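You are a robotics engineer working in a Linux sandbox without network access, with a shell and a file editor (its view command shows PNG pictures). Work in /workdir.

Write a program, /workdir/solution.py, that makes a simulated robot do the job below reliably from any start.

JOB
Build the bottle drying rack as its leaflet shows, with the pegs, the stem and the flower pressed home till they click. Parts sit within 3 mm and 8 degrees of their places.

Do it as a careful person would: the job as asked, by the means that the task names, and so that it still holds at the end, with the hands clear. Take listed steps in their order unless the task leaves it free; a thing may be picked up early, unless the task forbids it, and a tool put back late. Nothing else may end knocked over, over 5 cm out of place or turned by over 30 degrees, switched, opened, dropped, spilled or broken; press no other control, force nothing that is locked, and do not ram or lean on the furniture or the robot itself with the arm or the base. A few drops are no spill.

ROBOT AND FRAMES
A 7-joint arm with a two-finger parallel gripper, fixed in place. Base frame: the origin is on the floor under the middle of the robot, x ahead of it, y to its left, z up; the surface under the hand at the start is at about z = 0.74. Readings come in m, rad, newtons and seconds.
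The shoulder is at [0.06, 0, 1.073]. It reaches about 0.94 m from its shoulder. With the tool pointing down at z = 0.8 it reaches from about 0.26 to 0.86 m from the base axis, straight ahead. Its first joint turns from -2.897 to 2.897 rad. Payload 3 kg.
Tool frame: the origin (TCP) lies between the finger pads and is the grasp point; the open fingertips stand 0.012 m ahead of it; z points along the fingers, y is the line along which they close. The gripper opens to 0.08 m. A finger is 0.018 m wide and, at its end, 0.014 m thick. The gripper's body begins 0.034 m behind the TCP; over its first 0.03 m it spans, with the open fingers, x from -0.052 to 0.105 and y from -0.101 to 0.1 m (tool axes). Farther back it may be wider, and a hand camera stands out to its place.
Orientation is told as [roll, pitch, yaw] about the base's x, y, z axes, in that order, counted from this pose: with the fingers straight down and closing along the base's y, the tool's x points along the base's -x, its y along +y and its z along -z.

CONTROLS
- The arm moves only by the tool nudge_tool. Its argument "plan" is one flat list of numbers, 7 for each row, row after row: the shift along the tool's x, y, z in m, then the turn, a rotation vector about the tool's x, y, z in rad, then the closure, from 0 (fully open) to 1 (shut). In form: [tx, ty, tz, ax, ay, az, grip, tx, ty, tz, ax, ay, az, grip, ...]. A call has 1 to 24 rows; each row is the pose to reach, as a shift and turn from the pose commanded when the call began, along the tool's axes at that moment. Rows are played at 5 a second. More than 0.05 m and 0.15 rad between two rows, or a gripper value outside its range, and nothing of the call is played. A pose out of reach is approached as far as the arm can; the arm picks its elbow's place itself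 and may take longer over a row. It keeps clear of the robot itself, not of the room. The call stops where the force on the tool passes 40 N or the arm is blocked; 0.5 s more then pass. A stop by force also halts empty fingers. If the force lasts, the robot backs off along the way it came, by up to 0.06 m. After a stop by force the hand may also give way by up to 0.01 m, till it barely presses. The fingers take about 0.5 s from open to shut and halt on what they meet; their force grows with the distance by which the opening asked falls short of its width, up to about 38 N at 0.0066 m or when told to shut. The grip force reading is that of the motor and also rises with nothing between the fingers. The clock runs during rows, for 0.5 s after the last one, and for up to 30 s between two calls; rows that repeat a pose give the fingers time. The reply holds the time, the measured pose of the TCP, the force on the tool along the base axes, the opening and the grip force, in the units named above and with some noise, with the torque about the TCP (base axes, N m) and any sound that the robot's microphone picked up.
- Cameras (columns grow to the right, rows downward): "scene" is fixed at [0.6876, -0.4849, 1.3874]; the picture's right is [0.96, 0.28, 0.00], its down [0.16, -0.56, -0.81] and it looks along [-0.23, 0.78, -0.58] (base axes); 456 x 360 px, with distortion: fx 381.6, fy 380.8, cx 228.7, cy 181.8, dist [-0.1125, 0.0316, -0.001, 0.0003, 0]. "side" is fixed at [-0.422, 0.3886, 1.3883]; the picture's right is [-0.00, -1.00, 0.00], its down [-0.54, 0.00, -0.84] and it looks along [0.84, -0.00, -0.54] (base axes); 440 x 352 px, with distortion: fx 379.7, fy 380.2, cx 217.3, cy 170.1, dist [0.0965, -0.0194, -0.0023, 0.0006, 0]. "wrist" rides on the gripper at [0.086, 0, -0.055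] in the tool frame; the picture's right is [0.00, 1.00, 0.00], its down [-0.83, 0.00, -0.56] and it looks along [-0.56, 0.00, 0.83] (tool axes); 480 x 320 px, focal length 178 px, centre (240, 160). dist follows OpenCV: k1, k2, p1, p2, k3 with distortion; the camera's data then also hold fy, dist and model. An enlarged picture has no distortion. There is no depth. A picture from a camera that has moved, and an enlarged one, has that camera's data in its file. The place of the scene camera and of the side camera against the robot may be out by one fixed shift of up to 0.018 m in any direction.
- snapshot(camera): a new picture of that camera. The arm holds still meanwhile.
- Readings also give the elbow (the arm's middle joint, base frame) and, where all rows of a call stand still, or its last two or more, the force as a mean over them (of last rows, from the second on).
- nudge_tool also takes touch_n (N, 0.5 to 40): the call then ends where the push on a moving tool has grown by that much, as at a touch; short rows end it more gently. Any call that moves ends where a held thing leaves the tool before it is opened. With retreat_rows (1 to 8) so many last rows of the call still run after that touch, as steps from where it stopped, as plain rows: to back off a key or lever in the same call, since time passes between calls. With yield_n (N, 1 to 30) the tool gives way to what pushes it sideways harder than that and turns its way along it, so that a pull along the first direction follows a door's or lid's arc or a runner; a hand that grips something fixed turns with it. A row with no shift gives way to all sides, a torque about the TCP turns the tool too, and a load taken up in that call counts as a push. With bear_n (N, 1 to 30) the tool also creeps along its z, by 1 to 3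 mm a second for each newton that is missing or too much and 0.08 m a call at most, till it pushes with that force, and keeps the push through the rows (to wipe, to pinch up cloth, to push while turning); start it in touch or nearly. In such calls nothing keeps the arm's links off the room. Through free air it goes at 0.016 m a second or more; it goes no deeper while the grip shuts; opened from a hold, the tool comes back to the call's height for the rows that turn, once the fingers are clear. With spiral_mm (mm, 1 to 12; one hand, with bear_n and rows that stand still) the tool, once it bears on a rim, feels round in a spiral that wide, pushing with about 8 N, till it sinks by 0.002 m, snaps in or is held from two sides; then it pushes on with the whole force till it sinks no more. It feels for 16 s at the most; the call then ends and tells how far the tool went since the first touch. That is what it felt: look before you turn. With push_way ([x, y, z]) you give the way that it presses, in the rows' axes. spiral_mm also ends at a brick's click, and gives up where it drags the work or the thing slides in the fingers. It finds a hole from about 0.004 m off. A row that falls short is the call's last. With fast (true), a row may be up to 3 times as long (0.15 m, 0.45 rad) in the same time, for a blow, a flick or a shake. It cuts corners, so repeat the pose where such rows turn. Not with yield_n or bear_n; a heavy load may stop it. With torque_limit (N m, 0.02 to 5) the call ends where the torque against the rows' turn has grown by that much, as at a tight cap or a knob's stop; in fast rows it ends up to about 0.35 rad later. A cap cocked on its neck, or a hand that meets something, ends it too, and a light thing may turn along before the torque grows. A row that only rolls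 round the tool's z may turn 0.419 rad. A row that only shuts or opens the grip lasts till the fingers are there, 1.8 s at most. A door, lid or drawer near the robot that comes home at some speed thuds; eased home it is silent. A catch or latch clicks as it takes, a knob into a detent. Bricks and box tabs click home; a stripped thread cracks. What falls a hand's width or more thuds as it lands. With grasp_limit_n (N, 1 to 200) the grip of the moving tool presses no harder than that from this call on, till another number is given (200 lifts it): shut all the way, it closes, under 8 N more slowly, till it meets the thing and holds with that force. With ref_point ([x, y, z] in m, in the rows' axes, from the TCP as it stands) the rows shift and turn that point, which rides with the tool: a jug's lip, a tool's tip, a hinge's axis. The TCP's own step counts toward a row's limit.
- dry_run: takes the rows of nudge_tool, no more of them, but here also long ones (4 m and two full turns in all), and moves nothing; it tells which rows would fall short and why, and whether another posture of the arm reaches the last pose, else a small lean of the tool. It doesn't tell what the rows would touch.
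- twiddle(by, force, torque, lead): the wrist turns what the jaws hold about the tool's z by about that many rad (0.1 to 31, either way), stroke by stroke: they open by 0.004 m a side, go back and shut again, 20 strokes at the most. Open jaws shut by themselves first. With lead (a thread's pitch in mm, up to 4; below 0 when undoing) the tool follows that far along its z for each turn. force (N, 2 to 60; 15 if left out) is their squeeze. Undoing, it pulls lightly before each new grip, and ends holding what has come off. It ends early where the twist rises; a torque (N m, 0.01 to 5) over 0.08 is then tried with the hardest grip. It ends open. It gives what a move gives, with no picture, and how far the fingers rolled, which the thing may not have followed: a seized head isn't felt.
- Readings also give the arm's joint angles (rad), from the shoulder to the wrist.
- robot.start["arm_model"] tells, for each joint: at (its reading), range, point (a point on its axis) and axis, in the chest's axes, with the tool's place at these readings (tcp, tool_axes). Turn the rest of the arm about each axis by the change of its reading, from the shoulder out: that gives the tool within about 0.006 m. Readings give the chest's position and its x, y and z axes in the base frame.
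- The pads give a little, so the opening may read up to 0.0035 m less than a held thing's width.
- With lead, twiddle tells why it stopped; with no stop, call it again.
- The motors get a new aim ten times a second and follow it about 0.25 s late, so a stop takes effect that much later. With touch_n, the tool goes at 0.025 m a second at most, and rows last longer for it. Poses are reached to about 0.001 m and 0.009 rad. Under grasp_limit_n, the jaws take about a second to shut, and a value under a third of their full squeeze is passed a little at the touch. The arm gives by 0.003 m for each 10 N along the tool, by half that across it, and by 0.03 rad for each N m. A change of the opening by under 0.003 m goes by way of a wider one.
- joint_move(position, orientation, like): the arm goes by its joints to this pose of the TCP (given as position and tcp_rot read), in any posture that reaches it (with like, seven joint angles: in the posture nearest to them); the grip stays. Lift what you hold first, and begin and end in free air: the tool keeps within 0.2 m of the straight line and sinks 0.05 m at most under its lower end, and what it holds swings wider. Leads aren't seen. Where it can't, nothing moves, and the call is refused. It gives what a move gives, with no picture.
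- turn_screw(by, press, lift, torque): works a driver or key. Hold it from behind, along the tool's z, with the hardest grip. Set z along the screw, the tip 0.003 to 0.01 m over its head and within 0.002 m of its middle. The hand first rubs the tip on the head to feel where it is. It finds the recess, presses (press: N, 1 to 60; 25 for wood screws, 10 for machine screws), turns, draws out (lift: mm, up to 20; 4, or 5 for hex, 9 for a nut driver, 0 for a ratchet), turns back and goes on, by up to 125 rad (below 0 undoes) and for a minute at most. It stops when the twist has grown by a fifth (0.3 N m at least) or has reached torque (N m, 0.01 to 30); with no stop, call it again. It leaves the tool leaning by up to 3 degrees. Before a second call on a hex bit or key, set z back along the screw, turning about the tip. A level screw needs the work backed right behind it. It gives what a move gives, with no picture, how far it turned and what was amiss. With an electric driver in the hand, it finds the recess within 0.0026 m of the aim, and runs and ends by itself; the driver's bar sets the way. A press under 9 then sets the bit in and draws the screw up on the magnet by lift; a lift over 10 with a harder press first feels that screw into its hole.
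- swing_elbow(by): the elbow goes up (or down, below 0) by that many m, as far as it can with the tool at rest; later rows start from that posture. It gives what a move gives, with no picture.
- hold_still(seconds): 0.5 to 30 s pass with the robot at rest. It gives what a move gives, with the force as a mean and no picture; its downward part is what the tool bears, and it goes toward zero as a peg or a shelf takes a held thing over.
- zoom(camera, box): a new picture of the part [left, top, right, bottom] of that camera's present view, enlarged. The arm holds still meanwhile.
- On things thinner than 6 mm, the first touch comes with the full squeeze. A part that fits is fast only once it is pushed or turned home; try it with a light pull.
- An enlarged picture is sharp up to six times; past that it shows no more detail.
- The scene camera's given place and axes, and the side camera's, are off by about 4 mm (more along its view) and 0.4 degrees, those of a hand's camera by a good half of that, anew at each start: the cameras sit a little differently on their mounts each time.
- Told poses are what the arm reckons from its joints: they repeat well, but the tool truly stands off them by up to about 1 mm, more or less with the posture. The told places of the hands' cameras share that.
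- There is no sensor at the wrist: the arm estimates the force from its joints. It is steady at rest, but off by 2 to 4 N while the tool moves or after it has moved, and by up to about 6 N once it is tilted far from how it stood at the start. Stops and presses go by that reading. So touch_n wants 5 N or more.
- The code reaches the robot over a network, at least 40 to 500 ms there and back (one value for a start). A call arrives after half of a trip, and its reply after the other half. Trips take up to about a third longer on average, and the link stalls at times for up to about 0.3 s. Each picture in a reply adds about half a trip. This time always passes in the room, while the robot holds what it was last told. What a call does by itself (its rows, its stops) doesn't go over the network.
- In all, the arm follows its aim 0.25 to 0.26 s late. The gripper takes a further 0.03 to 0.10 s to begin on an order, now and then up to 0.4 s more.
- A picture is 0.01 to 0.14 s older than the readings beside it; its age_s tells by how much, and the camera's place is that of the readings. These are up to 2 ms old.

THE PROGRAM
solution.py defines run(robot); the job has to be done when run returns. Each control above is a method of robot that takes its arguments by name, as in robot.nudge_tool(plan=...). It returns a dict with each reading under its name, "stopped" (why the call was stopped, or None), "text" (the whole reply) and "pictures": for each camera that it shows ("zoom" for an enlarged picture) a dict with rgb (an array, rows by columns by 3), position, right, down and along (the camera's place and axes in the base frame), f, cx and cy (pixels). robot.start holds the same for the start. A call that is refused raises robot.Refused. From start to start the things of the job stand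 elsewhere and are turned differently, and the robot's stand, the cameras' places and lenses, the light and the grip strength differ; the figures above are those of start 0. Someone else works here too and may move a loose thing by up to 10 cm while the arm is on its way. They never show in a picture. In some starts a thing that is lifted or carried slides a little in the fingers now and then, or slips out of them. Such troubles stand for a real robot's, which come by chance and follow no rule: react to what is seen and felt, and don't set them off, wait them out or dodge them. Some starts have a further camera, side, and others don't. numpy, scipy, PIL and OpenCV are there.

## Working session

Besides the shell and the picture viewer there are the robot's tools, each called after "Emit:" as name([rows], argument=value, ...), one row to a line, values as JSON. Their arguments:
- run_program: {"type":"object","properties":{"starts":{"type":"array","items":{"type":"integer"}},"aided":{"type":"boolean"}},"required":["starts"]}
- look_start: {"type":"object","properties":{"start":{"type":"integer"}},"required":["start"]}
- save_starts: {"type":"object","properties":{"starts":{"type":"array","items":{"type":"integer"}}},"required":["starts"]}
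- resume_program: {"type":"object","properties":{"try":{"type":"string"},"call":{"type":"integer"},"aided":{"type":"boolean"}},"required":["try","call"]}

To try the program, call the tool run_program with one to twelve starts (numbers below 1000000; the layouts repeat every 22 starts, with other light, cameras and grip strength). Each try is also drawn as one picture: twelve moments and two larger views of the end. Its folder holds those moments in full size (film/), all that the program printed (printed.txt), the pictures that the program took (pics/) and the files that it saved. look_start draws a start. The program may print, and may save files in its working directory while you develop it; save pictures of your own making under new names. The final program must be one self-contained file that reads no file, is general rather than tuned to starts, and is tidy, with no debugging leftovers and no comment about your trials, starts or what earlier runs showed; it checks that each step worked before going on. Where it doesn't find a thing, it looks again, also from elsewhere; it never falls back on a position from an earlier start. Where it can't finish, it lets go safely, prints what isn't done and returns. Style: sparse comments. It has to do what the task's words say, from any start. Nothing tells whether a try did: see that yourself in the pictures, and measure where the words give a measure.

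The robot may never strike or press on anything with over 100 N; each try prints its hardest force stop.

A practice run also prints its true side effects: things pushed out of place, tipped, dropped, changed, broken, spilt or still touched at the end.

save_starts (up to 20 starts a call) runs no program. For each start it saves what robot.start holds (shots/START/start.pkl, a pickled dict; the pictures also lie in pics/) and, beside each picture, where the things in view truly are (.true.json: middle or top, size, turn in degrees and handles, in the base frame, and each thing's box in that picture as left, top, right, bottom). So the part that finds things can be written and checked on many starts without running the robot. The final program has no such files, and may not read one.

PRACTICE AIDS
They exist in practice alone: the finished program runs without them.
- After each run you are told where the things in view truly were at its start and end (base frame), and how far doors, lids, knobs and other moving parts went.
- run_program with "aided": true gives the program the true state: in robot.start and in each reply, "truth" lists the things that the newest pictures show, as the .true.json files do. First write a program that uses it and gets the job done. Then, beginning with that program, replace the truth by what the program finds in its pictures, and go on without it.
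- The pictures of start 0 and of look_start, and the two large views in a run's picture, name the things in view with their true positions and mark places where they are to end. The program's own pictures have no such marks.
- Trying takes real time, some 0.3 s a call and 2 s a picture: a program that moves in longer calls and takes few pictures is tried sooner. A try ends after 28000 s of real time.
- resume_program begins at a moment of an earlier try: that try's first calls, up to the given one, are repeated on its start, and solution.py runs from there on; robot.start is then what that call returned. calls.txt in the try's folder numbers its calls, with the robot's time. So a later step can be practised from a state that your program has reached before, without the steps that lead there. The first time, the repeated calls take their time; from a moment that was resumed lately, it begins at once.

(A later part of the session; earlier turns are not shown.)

View /workdir/v/a.png

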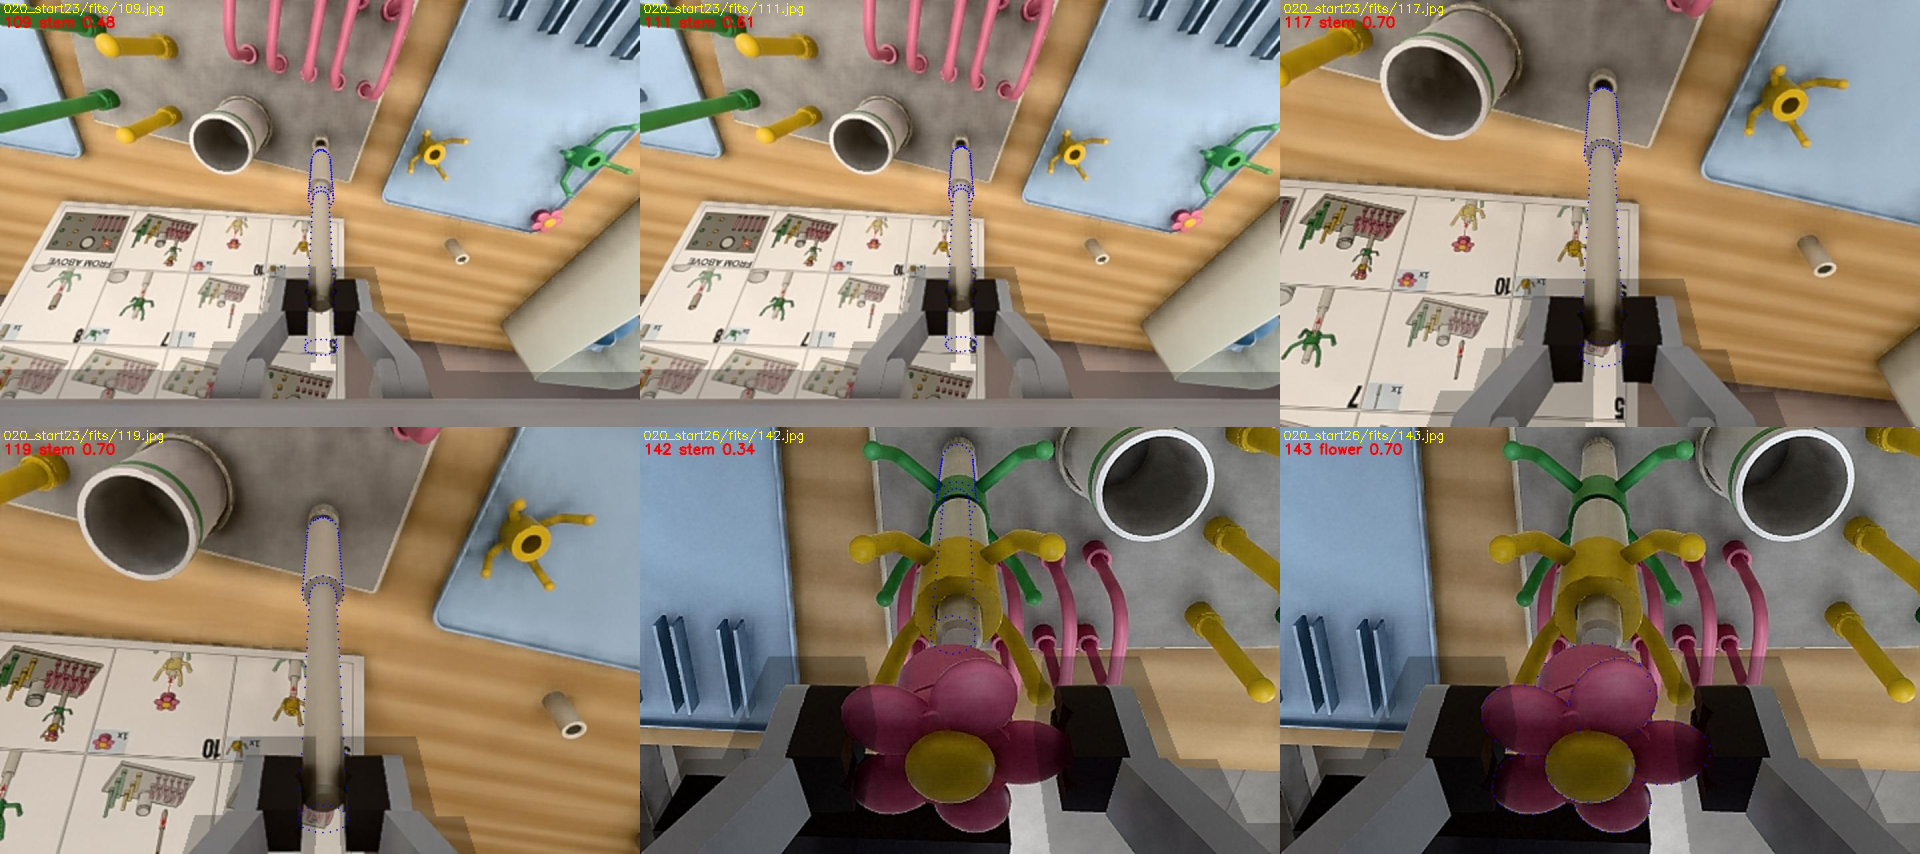

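```bash
cd /workdir && wc -l src/*.py && cat build.sh && cat src/a_geometry.py
```

```text
  364 src/a_geometry.py
  281 src/b_vision.py
  148 src/c_arm.py
  198 src/d_scene.py
  165 src/e_plan.py
  332 src/f_task.py
  176 src/z_dev.py
 1664 total
#!/bin/bash
cd /workdir; cat src/[a-f]_*.py > core.py
if [ "$1" = final ]; then cp core.py solution.py; elif [ "$1" = dev ]; then cat core.py src/z_dev.py > solution.py; echo -e "$2" >> solution.py; fi
python3 -m py_compile solution.py core.py
"""Builds the bottle drying rack, guided by the hand camera and by touch."""
import contextlib
import copy
import functools
import itertools

import cv2
import numpy as np
from scipy import ndimage
from scipy.spatial import cKDTree
from scipy.spatial.transform import Rotation

norm, inv = np.linalg.norm, np.linalg.inv
X, Y, UP = np.eye(3)
TABLE = 0.74
TURN = 2 * np.pi
rng = np.random.default_rng(0)


# ---------------------------------------------------------------- poses

def unit(v):
    return v / np.maximum(norm(v, axis=-1, keepdims=True), 1e-12)


def ramp(x, low, high):
    return np.clip((x - low) / (high - low), 0, 1)


def wrap(angle):
    return (angle + np.pi) % TURN - np.pi


def rot(v):
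    return Rotation.from_rotvec(v).as_matrix()


def rotvec(R):
    return Rotation.from_matrix(R).as_rotvec()


def pose(R=np.eye(3), p=(0, 0, 0)):
    T = np.eye(4)
    T[:3, :3], T[:3, 3] = R, p
    return T


def shift(v):
    return pose(p=v)


def spin(angle, axis=UP):
    return pose(rot(axis * angle))


def raised(T, height):
    return shift(UP * height) @ T


def backed(tool, distance):
    return tool @ shift(-UP * distance)


def twist(x):
    return pose(rot(x[3:6]), x[:3])


def apply(T, points):
    return points @ T[:3, :3].T + T[:3, 3]


def heading(v):
    return np.arctan2(v[1], v[0])


def lean(T):
    return np.arccos(np.clip(T[2, 2], -1, 1))


def circle(angles):
    return np.stack([np.cos(angles), np.sin(angles), np.zeros_like(angles)], -1)


def grid(low, high, step):
    axes = [np.arange(a, b + 1e-9, step) for a, b in zip(low, high)]
    return np.stack(np.meshgrid(*axes, indexing='ij'), -1).reshape(-1, len(axes))


def thin(points, count):
    return points[rng.permutation(len(points))[:count]]


def near(points, centre, radius):
    return points[norm(points[:, :2] - centre[:2], axis=1) < radius]


def joined(clouds):
    return np.concatenate([np.zeros((0, 3)), *clouds])


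def pointing_down(point, yaw=0., pitch=0.):
    """Tool pose; the camera looks along the yaw, and a positive pitch raises it."""
    return pose(rot(UP * yaw) @ rot(Y * (np.pi + pitch)), point)


# ---------------------------------------------------------------- shapes
# An outline is a list of (points, tangents, outward normals) as seen from an eye.

def flanks(a, b, radius, eye):
    axis = unit(b - a)
    toward = eye - a - axis * ((eye - a) @ axis)
    sine = min(radius / max(norm(toward), 1e-9), 0.999)
    count = int(np.clip(norm(b - a) / 0.003, 2, 20))
    line = a + np.outer((np.arange(count) + 0.5) / count, b - a)
    sides = [unit(toward) * sine + side * np.cross(axis, unit(toward)) * np.sqrt(1 - sine ** 2)
             for side in (1, -1)]
    return [(line + radius * n, np.tile(axis, (count, 1)), np.tile(n, (count, 1))) for n in sides]


class Rod:
    def __init__(self, a, b, radius):
        self.a, self.b, self.radius = np.array(a, float), np.array(b, float), radius

    def distance(self, points, hollow=False):
        along = self.b - self.a
        t = np.clip((points - self.a) @ along / (along @ along), 0, 1)
        return norm(points - self.a - t[..., None] * along, axis=-1) - self.radius

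    def outline(self, eye):
        return flanks(self.a, self.b, self.radius, eye)


class Tube:
    def __init__(self, low, high, radius, bore=0., chamfer=0., at=(0, 0)):
        self.a, self.b = np.r_[at, low], np.r_[at, high]
        self.radius, self.bore, self.chamfer = radius, bore, chamfer

    def distance(self, points, hollow=False):
        r = norm(points[..., :2] - self.a[:2], axis=-1)
        across = r - self.radius
        if hollow and self.bore:
            across = np.maximum(across, self.bore + self.chamfer - r)
        return np.maximum(across, np.maximum(self.a[2] - points[..., 2], points[..., 2] - self.b[2]))

    def outline(self, eye):
        out = circle(np.linspace(0, TURN, 20 if self.radius < 0.02 else 48, endpoint=False))
        along = np.cross(UP, out)
        curves = flanks(self.a, self.b, self.radius, eye)
        for end, inward in ((self.a, UP), (self.b, -UP)):
            curves.append((end + self.radius * out, along, out))
            if self.bore and (end - eye) @ inward > 0:
                curves.append((end + inward * self.chamfer + self.bore * out, along, -out))
        return curves


class Egg:
    def __init__(self, centre, radii, yaw=0.):
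        self.centre, self.axes = np.array(centre, float), rot(UP * yaw) * radii
        self.inverse = inv(self.axes)

    def distance(self, points, hollow=False):
        q = (points - self.centre) @ self.inverse.T
        return (norm(q, axis=-1) - 1) / np.maximum(norm(unit(q) @ self.inverse, axis=-1), 100)

    def outline(self, eye):
        w = self.inverse @ (eye - self.centre)
        u = unit(np.cross(w, [0.3, 0.9, 0.1]))
        basis = np.array([u, np.cross(unit(w), u), unit(w)])
        out = circle(np.linspace(0, TURN, 20, endpoint=False))
        sine = min(1 / norm(w), 0.999)
        q = (out * np.sqrt(1 - sine ** 2) + UP * sine) @ basis
        along = np.cross(UP, out) @ basis
        return [(self.centre + q @ self.axes.T, unit(along @ self.axes.T), unit(q @ self.inverse))]


PINK, GREEN, YELLOW, PALE, BRIGHT = range(5)


class Shape:
    """Coloured solids in the thing's own frame: origin at its foot, z up.

    `fold` is its symmetry about z, 0 for a round thing.
    """

    def __init__(self, name, solids, fold, size):
        self.name, self.solids, self.fold = name, solids, fold
        self.colour = solids[0][0]
        size = np.array(size)
        step = max(0.002, (np.prod(size + 0.03) / 1e5) ** (1 / 3))
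        points = grid(-size * [0.5, 0.5, 0] - 0.016, size * [0.5, 0.5, 1] + 0.016, step)
        points += rng.uniform(-0.5, 0.5, points.shape) * step
        each = np.array([solid.distance(points) for _, solid in solids])
        depth = each.min(0)
        tagged = np.c_[points, np.array([colour for colour, _ in solids])[each.argmin(0)]]
        self.inside = thin(tagged[(depth < -0.0015) & (depth > -0.005)], 100)
        self.around = thin(tagged[(depth > 0.008) & (depth < 0.015) & (points[:, 2] > 0)], 100)
        skin = points[abs(depth) < step / 2]
        self.skin = skin[np.unique(np.round(skin / 0.005), axis=0, return_index=True)[1]]
        self.middle = UP * size[2] / 2
        self.height = size[2]

    def distance(self, points, hollow=False):
        return np.min([solid.distance(points, hollow) for _, solid in self.solids], axis=0)

    def outline(self, eye):
        """Points of the edges that the eye sees, with tangents, normals and colours."""
        curves = [(*curve, np.full(len(curve[0]), colour))
                  for colour, solid in self.solids for curve in solid.outline(eye)]
        points, along, out, colours = map(np.concatenate, zip(*curves))
        rays = points[:, None] + unit(eye - points)[:, None] * np.r_[0, np.geomspace(6e-4, 0.09, 28)][:, None]
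        seen = self.distance(rays, hollow=True).min(1) > -0.0002
        return points[seen], along[seen], out[seen], colours[seen]

    def turns(self, step):
        span = TURN / max(self.fold, 1)
        return np.linspace(0, span, max(1, round(span / step)) if self.fold else 1, endpoint=False)

    def symmetries(self):
        count = self.fold or 24
        return [spin(i * TURN / count) for i in range(count)]

    def attitudes(self, tilts, step, supports):
        """Ways in which it may have fallen, resting at these heights over the table."""
        turned = [spin(way) @ spin(tilt, Y) @ spin(roll) for tilt in tilts
                  for way in np.arange(0, TURN, step) for roll in self.turns(3 * step)]
        return [raised(T, TABLE + support - apply(T, self.skin)[:, 2].min()) for T in turned for support in supports]


def painted(colour, *solids):
    return [(colour, solid) for solid in solids]


def hoop_shape():
    bend = [(0, 0.013 + 0.02 * np.cos(a), 0.052 + 0.02 * np.sin(a)) for a in np.linspace(0, TURN / 4, 5)]
    half = np.array([(0, 0.033, 0.004), *bend])
    line = np.r_[half, half[::-1] * [1, -1, 1]]
    solids = [Rod(a, b, 0.004) for a, b in zip(line, line[1:])] + [Egg(line[i], 0.004) for i in (0, -1)]
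    return Shape('hoop', painted(PINK, *solids), 2, (0.008, 0.074, 0.076))


def peg_shape(name, colour, height):
    ball = UP * (height - 0.007)
    solids = Tube(0, 0.012, 0.0055), Tube(0.012, 0.0155, 0.0095), Rod(UP * 0.019, ball, 0.0062), Egg(ball, 0.007)
    return Shape(name, painted(colour, *solids), 0, (0.019, 0.019, height))


def ring_shape(name, colour, reach):
    solids = [Tube(0, 0.026, 0.0125, 0.0065)]
    for out in circle((np.arange(4) + 0.5) * TURN / 4):
        elbow, tip = out * (reach - 0.008) + UP * 0.014, out * reach + UP * 0.032
        solids += [Rod(out * 0.012 + UP * 0.0076, elbow, 0.0029), Rod(elbow, tip, 0.0029), Egg(tip, 0.0035)]
    return Shape(name, painted(colour, *solids), 4, (1.6 * reach, 1.6 * reach, 0.035))


def flower_shape():
    petals = [Egg(circle(a) * 0.0131 + UP * 0.017, (0.0089, 0.0074, 0.003), a) for a in np.arange(5) * TURN / 5]
    solids = painted(PINK, Tube(0, 0.016, 0.0123), *petals) + painted(YELLOW, Egg(UP * 0.02, (0.008, 0.008, 0.0037)))
    return Shape('flower', solids, 5, (0.044, 0.044, 0.024))


HOOP_SEATS = [(-0.0165 - 0.03 * i, -0.0485) for i in range(5)]
SHORT_SEATS = [(0.063, y) for y in (-0.065, 0, 0.065)]
TALL_SEATS = [(0.128, y) for y in (-0.065, 0, 0.065)]
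STEM_SEAT, POT_SEAT = (-0.107, 0.051), (-0.017, 0.0545)
PLATE, SOCKET_TOP = 0.0198, 0.033


def base_shape():
    def sockets(colour, seats, radius, bore):
        return painted(colour, *[Tube(PLATE, SOCKET_TOP, radius, bore, 0.0015, seat) for seat in seats])

    legs = [(x, y + side) for x, y in HOOP_SEATS for side in (-0.033, 0.033)]
    solids = (sockets(PINK, legs, 0.0082, 0.0044) + sockets(YELLOW, SHORT_SEATS, 0.0098, 0.006)
              + sockets(GREEN, TALL_SEATS, 0.0098, 0.006) + sockets(PALE, [STEM_SEAT], 0.0098, 0.006)
              + painted(PALE, Tube(PLATE, 0.029, 0.0315, 0.0278, 0.0015, POT_SEAT)))
    shape = Shape('base', solids, 1, (0.32, 0.2, SOCKET_TOP))
    shape.skin = np.r_[shape.skin, grid((-0.16, -0.1, PLATE), (0.16, 0.1, PLATE), 0.01)]
    return shape


def pot_shape():
    shape = Shape('pot', painted(PALE, Tube(0, 0.08, 0.027, 0.024)), 0, (0.054, 0.054, 0.08))
    out = circle(np.arange(40) * TURN / 40)
    rim, within, without = (np.c_[out * radius + UP * 0.08, np.full(40, BRIGHT)] for radius in (0.0255, 0.017, 0.035))
    shape.inside = np.r_[shape.inside[:40], rim, rim]
    shape.around = np.r_[shape.around[:40], within, without]
    return shape


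BASE = base_shape()
HOOP = hoop_shape()
POT = pot_shape()
SHORT = peg_shape('short peg', YELLOW, 0.084)
TALL = peg_shape('tall peg', GREEN, 0.129)
STEM = Shape('stem', painted(PALE, Tube(0, 0.012, 0.0055), Tube(0.012, 0.084, 0.009), Tube(0.084, 0.188, 0.0058)),
             0, (0.018, 0.018, 0.189))
WIDE = ring_shape('wide ring', GREEN, 0.044)
SLEEVE = Shape('sleeve', painted(PALE, Tube(0, 0.04, 0.0104, 0.0062, 0.001)), 0, (0.021, 0.021, 0.04))
NARROW = ring_shape('narrow ring', YELLOW, 0.033)
FLOWER = flower_shape()


def leaflet_shape():
    def sheet(low, high, step):
        across, up = grid(low, high, step).T
        return np.c_[up * np.sin(0.52), across, 0.006 + up * np.cos(0.52)]

    edge = sheet((-0.21, 0), (0.21, 0.297), 0.003)[[0, 99, -1, -100, 0]]
    shape = Shape('leaflet', painted(PALE, *[Rod(a, b, 0.0005) for a, b in zip(edge, edge[1:])]), 1, (0.3, 0.42, 0.27))
    rim = np.r_[grid((-0.03, -0.21, 0.006), (-0.015, 0.21, 0.006), 0.015),
                sheet((-0.235, 0), (-0.235, 0.1), 0.005), sheet((0.235, 0), (0.235, 0.1), 0.005)]
    face = thin(sheet((-0.2, 0.01), (0.2, 0.16), 0.025), 100)
    shape.inside, shape.around = (np.c_[points, np.full(len(points), PALE)] for points in (face, rim))
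    shape.skin = sheet((-0.21, 0), (0.21, 0.3), 0.012)
    return shape


LEAFLET = leaflet_shape()


class Thing:
    def __init__(self, shape, T):
        self.shape, self.pose = shape, T

    @property
    def skin(self):
        return apply(self.pose, self.shape.skin)

    @property
    def middle(self):
        return apply(self.pose, self.shape.middle)

    @property
    def surroundings(self):
        return self.middle + circle(np.arange(8) * TURN / 8) * (0.035 + 0.6 * self.shape.height)


def box(x, y, z):
    return np.array([x, y, z], float).T


MOUNT = pose(np.array([[0, -0.827, -0.562], [1, 0, 0], [0, -0.562, 0.827]]), (0.086, 0, -0.055))
FINGER = ((0, 0.015), (-0.012, 0.012)), ((0.002, 0.021), (-0.022, -0.01)), ((0.004, 0.028), (-0.036, -0.02))


def hand_boxes(opening):
    """Fingers first, then the body, the camera and the flange, in the tool frame."""
    fingers = [box((-0.0095, 0.0095), sorted(side * (opening / 2 + np.array(y))), z)
               for side in (1, -1) for y, z in FINGER]
    return fingers + [box((-0.023, 0.023), (-0.102, 0.102), (-0.06, -0.034)),
                      box((-0.032, 0.032), (-0.104, 0.104), (-0.11, -0.055)),
                      box((-0.052, -0.02), (-0.017, 0.017), (-0.11, -0.045)),
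                      box((0.066, 0.113), (-0.019, 0.019), (-0.09, -0.043)),
                      box((-0.05, 0.09), (-0.045, 0.045), (-0.16, -0.085))]


def box_distance(boxes, points):
    boxes = np.array(boxes)
    q = np.maximum(boxes[:, 0] - points[..., None, :], points[..., None, :] - boxes[:, 1])
    return (norm(np.maximum(q, 0), axis=-1) + np.minimum(q.max(-1), 0)).min(-1)


def corners(block):
    return block[grid((0, 0, 0), (1, 1, 1), 1).astype(int), np.arange(3)]
```

```bash
cd /workdir && cat src/b_vision.py src/c_arm.py
```

```text
# ---------------------------------------------------------------- vision

def disc(radius):
    return cv2.getStructuringElement(cv2.MORPH_ELLIPSE, (2 * radius + 1,) * 2)


class Camera:
    """What is learnt about the hand camera: its true place on the mount, and its colour cast."""

    def __init__(self, picture):
        self.f, self.size = picture['f'], np.array(picture['rgb'].shape[1::-1])
        self.mount = np.eye(4)
        self.grey = np.array([1.07, 1, 0.92])

    def box_around(self, points):
        """The part of the picture that holds the points, given in the tool frame."""
        q = apply(inv(MOUNT), points)
        pixels = np.clip(q[:, :2] / np.maximum(q[:, 2:], 0.01) * self.f + self.size / 2, 0, self.size)
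        half = self.size / 2 * np.clip(((np.ptp(pixels, axis=0) + 16) / self.size).max(), 1 / 6, 0.98)
        centre = np.clip((pixels.min(0) + pixels.max(0)) / 2, half, self.size - half)
        return [float(x) for x in (*(centre - half), *(centre + half))]


class View:
    def __init__(self, camera, picture, tool, opening):
        self.camera, self.tool = camera, tool
        axes = np.array([picture['right'], picture['down'], picture['along']]).T
        self.told = pose(rot(rotvec(axes)), picture['position'])
        self.f, self.centre = picture['f'], np.array([picture['cx'], picture['cy']]) - 0.5
        self.rgb = np.asarray(picture['rgb'], np.float32)[..., :3]
        lab = cv2.GaussianBlur(cv2.cvtColor(self.rgb / 255, cv2.COLOR_RGB2Lab), (0, 0), 1.)
        self.slopes = np.gradient(lab, axis=1), np.gradient(lab, axis=0)
        self.paint()
        self.clear = np.ones(self.rgb.shape[:2], np.float32)
        for block in hand_boxes(opening)[:7]:
            pixels = self.project(apply(tool, corners(block + [[-0.002], [0.002]])))[0]
            cv2.fillConvexPoly(self.clear, cv2.convexHull(np.round(pixels).astype(np.int32)), 0)

    def paint(self):
        """How well each pixel matches the parts' colours, a thin bright rim, and the wood or a mat."""
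        log = np.log(cv2.GaussianBlur(self.rgb, (0, 0), 0.7) / self.camera.grey.astype(np.float32) + 8)
        a, b = log[..., 0] - log[..., 1], log[..., 1] - log[..., 2]
        pink = ramp(a - b, 0.12, 0.35) * ramp(a, 0.05, 0.2)
        green = ramp(b - a, 0.2, 0.5) * ramp(-a, 0.03, 0.2)
        yellow = ramp(b - 2.2 * a, 0.05, 0.35) * ramp(b, 0.3, 0.6) * ramp(a, -0.2, -0.08)
        pale = ramp(a + b, -0.24, -0.12) * ramp(a + b, 0.42, 0.24) * ramp(abs(a - b), 0.25, 0.12)
        ridge = cv2.morphologyEx(log[..., 1], cv2.MORPH_TOPHAT, disc(3))
        self.colours = np.dstack([pink, green, yellow, pale, cv2.dilate(pale * ramp(ridge, 0.06, 0.2), disc(1))])
        wood = (a + b > 0.3) & (a > 0.03) & (b > a - 0.06) & (yellow < 0.5)
        self.bare = wood | ((a + b < -0.17) & (abs(a - b) < 0.16))

    @property
    def frame(self):
        return self.told @ self.camera.mount

    def project(self, points, mount=None):
        """Pixels of the points, and how many pixels a metre spans there."""
        q = apply(inv(self.frame if mount is None else self.told @ mount), points)
        scale = self.f / np.maximum(q[..., 2], 0.005)
        return q[..., :2] * scale[..., None] + self.centre, scale

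    def without(self, points):
        """The view with the surfaces that the points stand for left out."""
        view = copy.copy(self)
        view.clear = self.clear.copy()
        for pixel, scale in zip(*self.project(points)):
            if scale < self.f / 0.03:
                cv2.circle(view.clear, np.round(pixel).astype(int).tolist(), int(0.004 * scale + 1), 0, -1)
        return view

    def sample(self, image, pixels, how=cv2.INTER_LINEAR):
        flat = np.clip(pixels, -50, 3000).reshape(-1, 2).astype(np.float32)
        rows = np.resize(flat, (len(flat) // 256 + 1, 256, 2))
        values = cv2.remap(image, rows, None, how).reshape(-1, *image.shape[2:])
        return values[:len(flat)].reshape(*pixels.shape[:-1], *image.shape[2:])

    def warp(self, image, plane, size):
        """The image as it falls on a plane, whose pose is scaled to cells."""
        K = np.array([[self.f, 0, self.centre[0]], [0, self.f, self.centre[1]], [0, 0, 1]])
        H = K @ (inv(self.frame) @ plane)[:3, [0, 1, 3]]
        ahead = H[2, 0] * np.arange(size[0]) + H[2, 1] * np.arange(size[1])[:, None] + H[2, 2] > 0.02
        flat = cv2.warpPerspective(image, H, size, flags=cv2.INTER_LINEAR | cv2.WARP_INVERSE_MAP)
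        flat[~ahead] = 0
        return flat


class Volume:
    """For the space over a rectangle of the table: how far the views agree on each colour."""
    STEP, RISE, MARGIN = 0.003, 0.004, 0.26

    def __init__(self, views, centre, size):
        self.views, self.centre, self.size, self.levels = views, centre, size, {}
        self.cells = tuple(int(side / self.STEP) for side in size)
        self.frame = centre @ shift([-size[0] / 2, -size[1] / 2, -centre[2, 3]])
        self.allowed = True

    def plane(self, height):
        return self.frame @ pose(np.diag([self.STEP, self.STEP, 1]), UP * height)

    def places(self, mask):
        j, i = np.nonzero(mask)
        return apply(self.plane(0), np.c_[i, j, 0 * i])

    def table(self):
        """The cells where the table was seen bare, with the gaps that small things leave filled in."""
        bare = sum(view.warp(cv2.erode(view.bare * view.clear, disc(1)), self.plane(TABLE), self.cells)
                   for view in self.views)
        bare = cv2.morphologyEx(np.uint8(bare > 0.8), cv2.MORPH_OPEN, disc(1))
        patches = ndimage.label(cv2.morphologyEx(bare, cv2.MORPH_CLOSE, disc(3)))[0]
        largest = patches == 1 + np.bincount(patches.ravel(), minlength=2)[1:].argmax()
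        return cv2.morphologyEx(np.uint8(largest), cv2.MORPH_CLOSE, disc(14))

    def level(self, k):
        if k not in self.levels:
            plane = self.plane(k * self.RISE)
            total = sum(view.warp(view.colours * view.clear[..., None], plane, self.cells) for view in self.views)
            seen = sum(view.warp(view.clear, plane, self.cells) for view in self.views)
            level = (total / np.maximum(seen, 1.4)[..., None]) ** 2
            pad = round(self.MARGIN / self.STEP)
            self.levels[k] = np.pad(np.uint8(level * 255).transpose(2, 0, 1), ((0, 0), (pad, pad), (pad, pad)))
        return self.levels[k]

    def cover(self, points, T):
        """For each place on the table, the share of the tagged points that meet their colour."""
        total = np.zeros(self.cells[::-1], np.uint16)
        q = apply(T, points[:, :3])
        cells = np.round((q + [self.MARGIN, self.MARGIN, 0]) / [self.STEP, self.STEP, self.RISE]).astype(int)
        for (i, j, k), colour in zip(cells, points[:, 3].astype(int)):
            total += self.level(k)[colour, j:j + self.cells[1], i:i + self.cells[0]]
        return total / (255. * len(points))

    def scan(self, shape, attitudes, count):
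        """The best places for the shape in any of the attitudes, as (score, pose)."""
        best, which = np.zeros(self.cells[::-1]), np.zeros(self.cells[::-1], int)
        for index, T in enumerate(attitudes):
            score = (self.cover(shape.inside, T) - self.cover(shape.around, T)) * self.allowed
            which[score > best] = index
            best = np.maximum(best, score)
        peaks = np.argwhere((best == ndimage.maximum_filter(best, 9)) & (best > 0.05))
        peaks = sorted(map(tuple, peaks), key=lambda peak: -best[peak])[:count]
        return [(best[j, i], self.frame @ shift([i * self.STEP, j * self.STEP, 0]) @ attitudes[which[j, i]])
                for j, i in peaks]


def hidden(points, eye, blockers):
    """Which of the points lie behind the blockers' points, seen from the eye."""
    if not len(blockers):
        return np.zeros(len(points), bool)
    gap, nearest = cKDTree(unit(blockers - eye)).query(unit(points - eye), 6)
    ranges = np.r_[norm(blockers - eye, axis=1), np.inf][nearest]
    return ((gap * ranges < 0.004) & (ranges < norm(points - eye, axis=1)[:, None] - 0.003)).any(1)


def presence(thing, view, blockers):
    """How much of the thing's colour the view shows at its place; 1 if it cannot tell."""
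    points, colours = apply(thing.pose, thing.shape.inside[:, :3]), thing.shape.inside[:, 3].astype(int)
    pixels = view.project(points)[0]
    seen = (view.sample(view.clear, pixels) > 0.99) & ~hidden(points, view.frame[:3, 3], blockers)
    match = view.sample(view.colours, pixels)[np.arange(len(points)), colours]
    return match[seen].mean() if seen.mean() > 0.5 else 1.


class Trace:
    """A shape's outline in one view, with the picture's edges that lie within reach across it."""

    def __init__(self, shape, T, view, mount, reach, blockers):
        self.view = view
        eye = (view.told @ mount)[:3, 3]
        points, along, out, colours = shape.outline(apply(inv(T), eye))
        pixels, scale = view.project(apply(T, points), mount)
        keep = (view.sample(view.clear, pixels) > 0.99) & ~hidden(apply(T, points), eye, blockers)
        self.points, self.pixels, self.scale = points[keep], pixels[keep], scale[keep]
        tangent, outward = (view.project(apply(T, self.points + 1e-4 * d[keep]), mount)[0] - self.pixels
                            for d in (along, out))
        normal = unit(tangent)[:, ::-1] * [1, -1]
        self.normal = normal * np.where((normal * outward).sum(1, keepdims=True) < 0, -1, 1)
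        self.gaps, self.weights = self.edges(reach, colours[keep])

    def edges(self, reach, colours):
        view, normal = self.view, self.normal[:, None]
        steps = np.linspace(-1, 1, 49) * np.maximum(reach, 2.5 / self.scale)[:, None]
        pixels = self.pixels[:, None] + normal * (steps * self.scale[:, None])[..., None]
        gx, gy = (view.sample(slope, pixels, cv2.INTER_CUBIC) for slope in view.slopes)
        nx, ny = normal[..., :1], normal[..., 1:]
        strength = norm(gx * nx + gy * ny, axis=-1) - 0.7 * norm(gy * nx - gx * ny, axis=-1)
        own = view.sample(view.colours, pixels - 2.5 * normal)[np.arange(len(colours)), :, colours]
        peak = (strength >= ndimage.maximum_filter1d(strength, 5, axis=1)) & (strength > 0.25)
        peak[:, [0, -1]] = False
        weight = peak * strength / (abs(strength) + 1.2) * (0.15 + 0.85 * own) * view.sample(view.clear, pixels)
        best = np.argsort(-weight, axis=1)[:, :3]
        return np.take_along_axis(steps, best, 1), np.take_along_axis(weight, best, 1)

    def moved(self, T, mount):
        pixels = self.view.project(apply(T, self.points), mount)[0]
        return ((pixels - self.pixels) * self.normal).sum(1) / self.scale


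def align(shape, views, place, size, reaches, blockers=()):
    """Lays the shape's outline on the pictures' edges.

    place(x) gives the shape's pose and the camera's mount; x has a standard normal prior.
    Returns x and the share of the outline that found its edge.
    """
    x = np.zeros(size)
    for reach in reaches:
        T, mount = place(x)
        traces = [Trace(shape, T, view, mount, reach, blockers) for view in views]
        gaps, weights, scale = (np.concatenate([getattr(t, name) for t in traces])
                                for name in ('gaps', 'weights', 'scale'))
        if len(gaps) < 15:
            return x, 0.
        J = np.array([np.concatenate([t.moved(*place(x + 1e-3 * e)) for t in traces]) for e in np.eye(size)]).T / 1e-3
        noise = np.hypot(0.00015, 0.5 / scale)[:, None]
        step = search(x, J, gaps, weights, reach) if reach > 0.002 else np.zeros(size)
        for width in np.geomspace(reach / 3, reach / 6, 5):
            misfit = gaps - (J @ step)[:, None]
            spread = np.hypot(width, noise)
            match = weights * np.exp(-0.5 * (misfit / spread) ** 2)
            trust = 0.3 * match * match / (match.sum(1, keepdims=True) + 0.05) / spread ** 2
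            step = np.linalg.solve(J.T * trust.sum(1) @ J + np.eye(size), J.T @ (trust * gaps).sum(1) - x)
        x = x + step
    return x, (weights * np.exp(-0.5 * (misfit / (2.5 * noise)) ** 2)).max(1).mean()


def search(x, J, gaps, weights, reach):
    """The step that brings most of the outline onto edges, by a random search that narrows."""
    some = rng.permutation(len(J))[:400]
    J, gaps, weights = (a[some].astype(np.float32) for a in (J, gaps, weights))
    spread = inv(J.T @ J / (len(J) * (0.5 * reach) ** 2) + np.eye(len(x)))
    steps = np.zeros((1, len(x)))
    for width in reach * np.array([0.25, 0.2, 0.15, 0.12, 0.1]):
        noise = rng.multivariate_normal(np.zeros(len(x)), spread, 300)
        steps = np.r_[steps, steps[rng.integers(len(steps), size=300)] + noise]
        misfit = gaps - (steps.astype(np.float32) @ J.T)[..., None]
        score = 100 * (weights * np.exp(-0.5 * (misfit / np.float32(width)) ** 2)).max(2).mean(1)
        steps = steps[np.argsort(0.5 * ((x + steps) ** 2).sum(1) - score)[:20]]
        spread = spread * 0.4
    return steps[0]


def fit(shape, T, views, spread, reach, blockers=(), pivot=None):
    """Refines a pose; spread is its doubt as shift and turn along the pivot's axes."""
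    pivot = shift(T[:3, 3]) if pivot is None else pivot
    rest = inv(pivot) @ T

    def place(x):
        return pivot @ twist(x * spread) @ rest, views[0].camera.mount

    x, quality = align(shape, views, place, 6, [reach, reach / 2, 0.001, 0.0007], blockers)
    return place(x)[0], quality


def locate(shape, T, views, spread, blockers=(), pivot=None, free=1):
    """Like fit, but while the match is poor it searches further and further off along the free axes."""
    spread = np.array(spread)
    best = fit(shape, T, views, spread, 0.003, blockers, pivot)
    for wider, reach in ((2, 0.007), (5, 0.014), (5, 0.024)):
        if best[1] < 0.6:
            rough = fit(shape, T, views, spread * (1 + wider * np.array(free)), reach, blockers, pivot)[0]
            found = fit(shape, rough, views, spread, 0.003, blockers, pivot)
            best = found if found[1] > best[1] + 0.09 else best
    return best


def calibrate(camera, base, views):
    """Finds the base and the camera's true place on its mount together."""
    start, base = camera.mount, shift([*base[:2, 3], TABLE]) @ spin(heading(base[:3, 0]))

    def place(x):
        return (base @ twist(x[:6] * [0.005, 0.005, 0, 0.002, 0.002, 0.03]),
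                start @ twist(x[6:] * [0.003, 0.003, 0.003, 0.004, 0.004, 0.004]))

    base, camera.mount = place(align(BASE, views, place, 12, [0.008, 0.005, 0.0025, 0.0012, 0.0008])[0])
    plate = apply(base, grid((0.015, -0.07, PLATE), (0.035, 0.0, PLATE), 0.01))
    greys = np.concatenate([view.sample(view.rgb, view.project(plate)[0]) for view in views])
    greys = greys[(greys.min(1) > 30) & (greys.max(1) < 250)]
    if len(greys) > 10:
        camera.grey = np.median(greys / greys[:, 1:2], axis=0)
    return base


# ---------------------------------------------------------------- arm

SHOULDER = np.array([0.06, 0, 1.073])
DOWN = pointing_down(0)[:3, :3]
WIDEST = 0.08
HIGH = 1.12
NEAREST, FARTHEST = 0.21, 0.71


class Setback(Exception):
    """A step did not go as it should."""


def posture(tool):
    """The tool's tilt, and its yaw counted from the middle of the wrist's range."""
    tilt = unit(np.cross(tool[:3, 2], UP)) * np.arccos(np.clip(-tool[2, 2], -1, 1))
    return tilt, wrap(heading(rot(-tilt) @ -tool[:3, 0]) - heading(tool[:3, 3] - SHOULDER) - TURN / 8)


def links(tool):
    """The wrist and the forearm, from the tool toward the shoulder."""
    axis = tool[:3, 2]
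    back = tool[:3, 3] - 0.207 * axis
    left = unit(np.cross(back - SHOULDER, axis))
    wrist = back - 0.088 * np.cross(axis, left)
    elbow = wrist + 0.25 * unit(unit(SHOULDER - wrist) + 0.4 * UP)
    return [Rod(back + 0.06 * axis, back - 0.04 * axis, 0.048), Rod(back, wrist, 0.053),
            Rod(wrist, wrist + 0.08 * left, 0.055), Rod(wrist + 0.07 * left, elbow + 0.03 * left, 0.055)]


def stretch(tool):
    """The way from the shoulder to the wrist."""
    return links(tool)[2].a - SHOULDER


def line(start, goal, step=0.04, swing=0.125):
    """Poses from the start to the goal that keep the wrist within its range."""
    (tilt, yaw), (last_tilt, last_yaw) = posture(start), posture(goal)
    a, b = start[:3, 3], goal[:3, 3]
    turn = abs(last_yaw - yaw) + norm(last_tilt - tilt) + norm((b - a)[:2]) / 0.3
    count = int(np.ceil(max(norm(b - a) / step, turn / swing, 1)))
    path = []
    for t in np.arange(1, count + 1) / count:
        point = a + (b - a) * t
        upright = pointing_down(point, yaw + (last_yaw - yaw) * t + heading(point - SHOULDER) + TURN / 8)
        path.append(pose(rot(tilt + (last_tilt - tilt) * t) @ upright[:3, :3], point))
    return path


class Arm:
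    """The robot's controls in terms of poses. `aim` is the pose last commanded."""

    def __init__(self, robot):
        self.robot, self.reading = robot, robot.start
        self.camera = Camera(robot.start['pictures']['wrist'])
        self.aim, self.trust = self.tool, 1
        self.opening = WIDEST
        self.clicked = False

    @property
    def tool(self):
        return pose(Rotation.from_euler('xyz', self.reading['tcp_rot']).as_matrix() @ DOWN, self.reading['position'])

    @property
    def width(self):
        return self.reading['grip_width']

    @property
    def push(self):
        return self.reading['ft_force'][2]

    def call(self, control, **arguments):
        try:
            return getattr(self.robot, control)(**arguments)
        except self.robot.Refused as refusal:
            raise Setback(f'{control} was refused: {refusal}') from None

    def plan(self, path):
        steps = [inv(self.aim) @ T for T in path]
        return [float(x) for T in steps for x in (*T[:3, 3], *rotvec(T[:3, :3]), 1 - self.opening / WIDEST)]

    def play(self, path, **options):
        """Runs through the poses; returns why it stopped, if it did."""
        for i in range(0, len(path), 24):
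            rows = path[i:i + 24]
            self.reading = self.call('nudge_tool', plan=self.plan(rows), **options)
            self.clicked |= 'snap' in str(self.reading.get('heard'))
            short = 'out of reach' in self.reading['text'] and norm((self.tool - rows[-1])[:3] * [1, 1, 1, 10]) > 0.02
            if self.reading['stopped'] or short:
                self.aim, self.trust = self.tool, 1
                return self.reading['stopped'] or 'the place is out of reach'
            self.aim = rows[-1]

    def move(self, *goals, step=0.04):
        """Goes through the goals in straight lines, with a pause at each corner."""
        path = line(self.aim, goals[0], step)
        for goal in goals[1:]:
            if norm(goal - path[-1]) > 1e-4:
                path += [path[-1]] + line(path[-1], goal, step)
        stopped = self.play(path)
        if stopped:
            raise Setback(stopped)
        miss = inv(self.aim) @ self.tool
        self.trust = min(self.trust + 1, 8)
        self.aim = self.aim @ twist(np.r_[miss[:3, 3], rotvec(miss[:3, :3])] / self.trust)

    def lift(self, height, step=0.02):
        self.move(raised(self.aim, height), step=step)

    def rise(self):
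        self.lift(max(HIGH - self.aim[2, 3], 0), 0.04)

    def unwind(self):
        """Turning the hand winds up the upper arm, which would end at its stop."""
        if abs(self.reading['joint angles'][2]) > 1.1:
            self.rise()
        joints = self.reading['joint angles']
        if abs(joints[2]) > 1.1:
            like = [heading(self.aim[:3, 3] - SHOULDER), joints[1] * np.cos(joints[2]), 0, joints[3], 0, joints[5],
                    -TURN / 8 - posture(self.aim)[1]]
            with contextlib.suppress(Setback):
                self.reading = self.call('joint_move', position=self.reading['position'],
                                         orientation=self.reading['tcp_rot'], like=[float(q) for q in like])
                self.aim, self.trust = self.tool, 1

    def feel(self, way, force, step=0.002):
        """Goes slowly by this vector till something is touched; returns the length left."""
        start, trust, count = self.aim, self.trust, int(np.ceil(norm(way) / step))
        if not self.play([shift(way * (i + 1) / count) @ start for i in range(count)], touch_n=force):
            return 0.
        gone = (self.tool - start)[:3, 3] @ unit(way)
        self.aim, self.trust = shift(unit(way) * gone) @ start, min(trust, 3)
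        return max(norm(way) - gone, 1e-4)

    def grip(self, opening):
        self.opening = min(opening, WIDEST)
        self.play([self.aim])

    def look(self, points=None):
        """A picture from the hand, enlarged around the points if there are any."""
        if points is None:
            picture = self.call('snapshot', camera='wrist')['pictures']['wrist']
        else:
            frame = self.camera.box_around(apply(inv(self.tool), points))
            picture = self.call('zoom', camera='wrist', box=frame)['pictures']['zoom']
        return View(self.camera, picture, self.tool, self.width)
```

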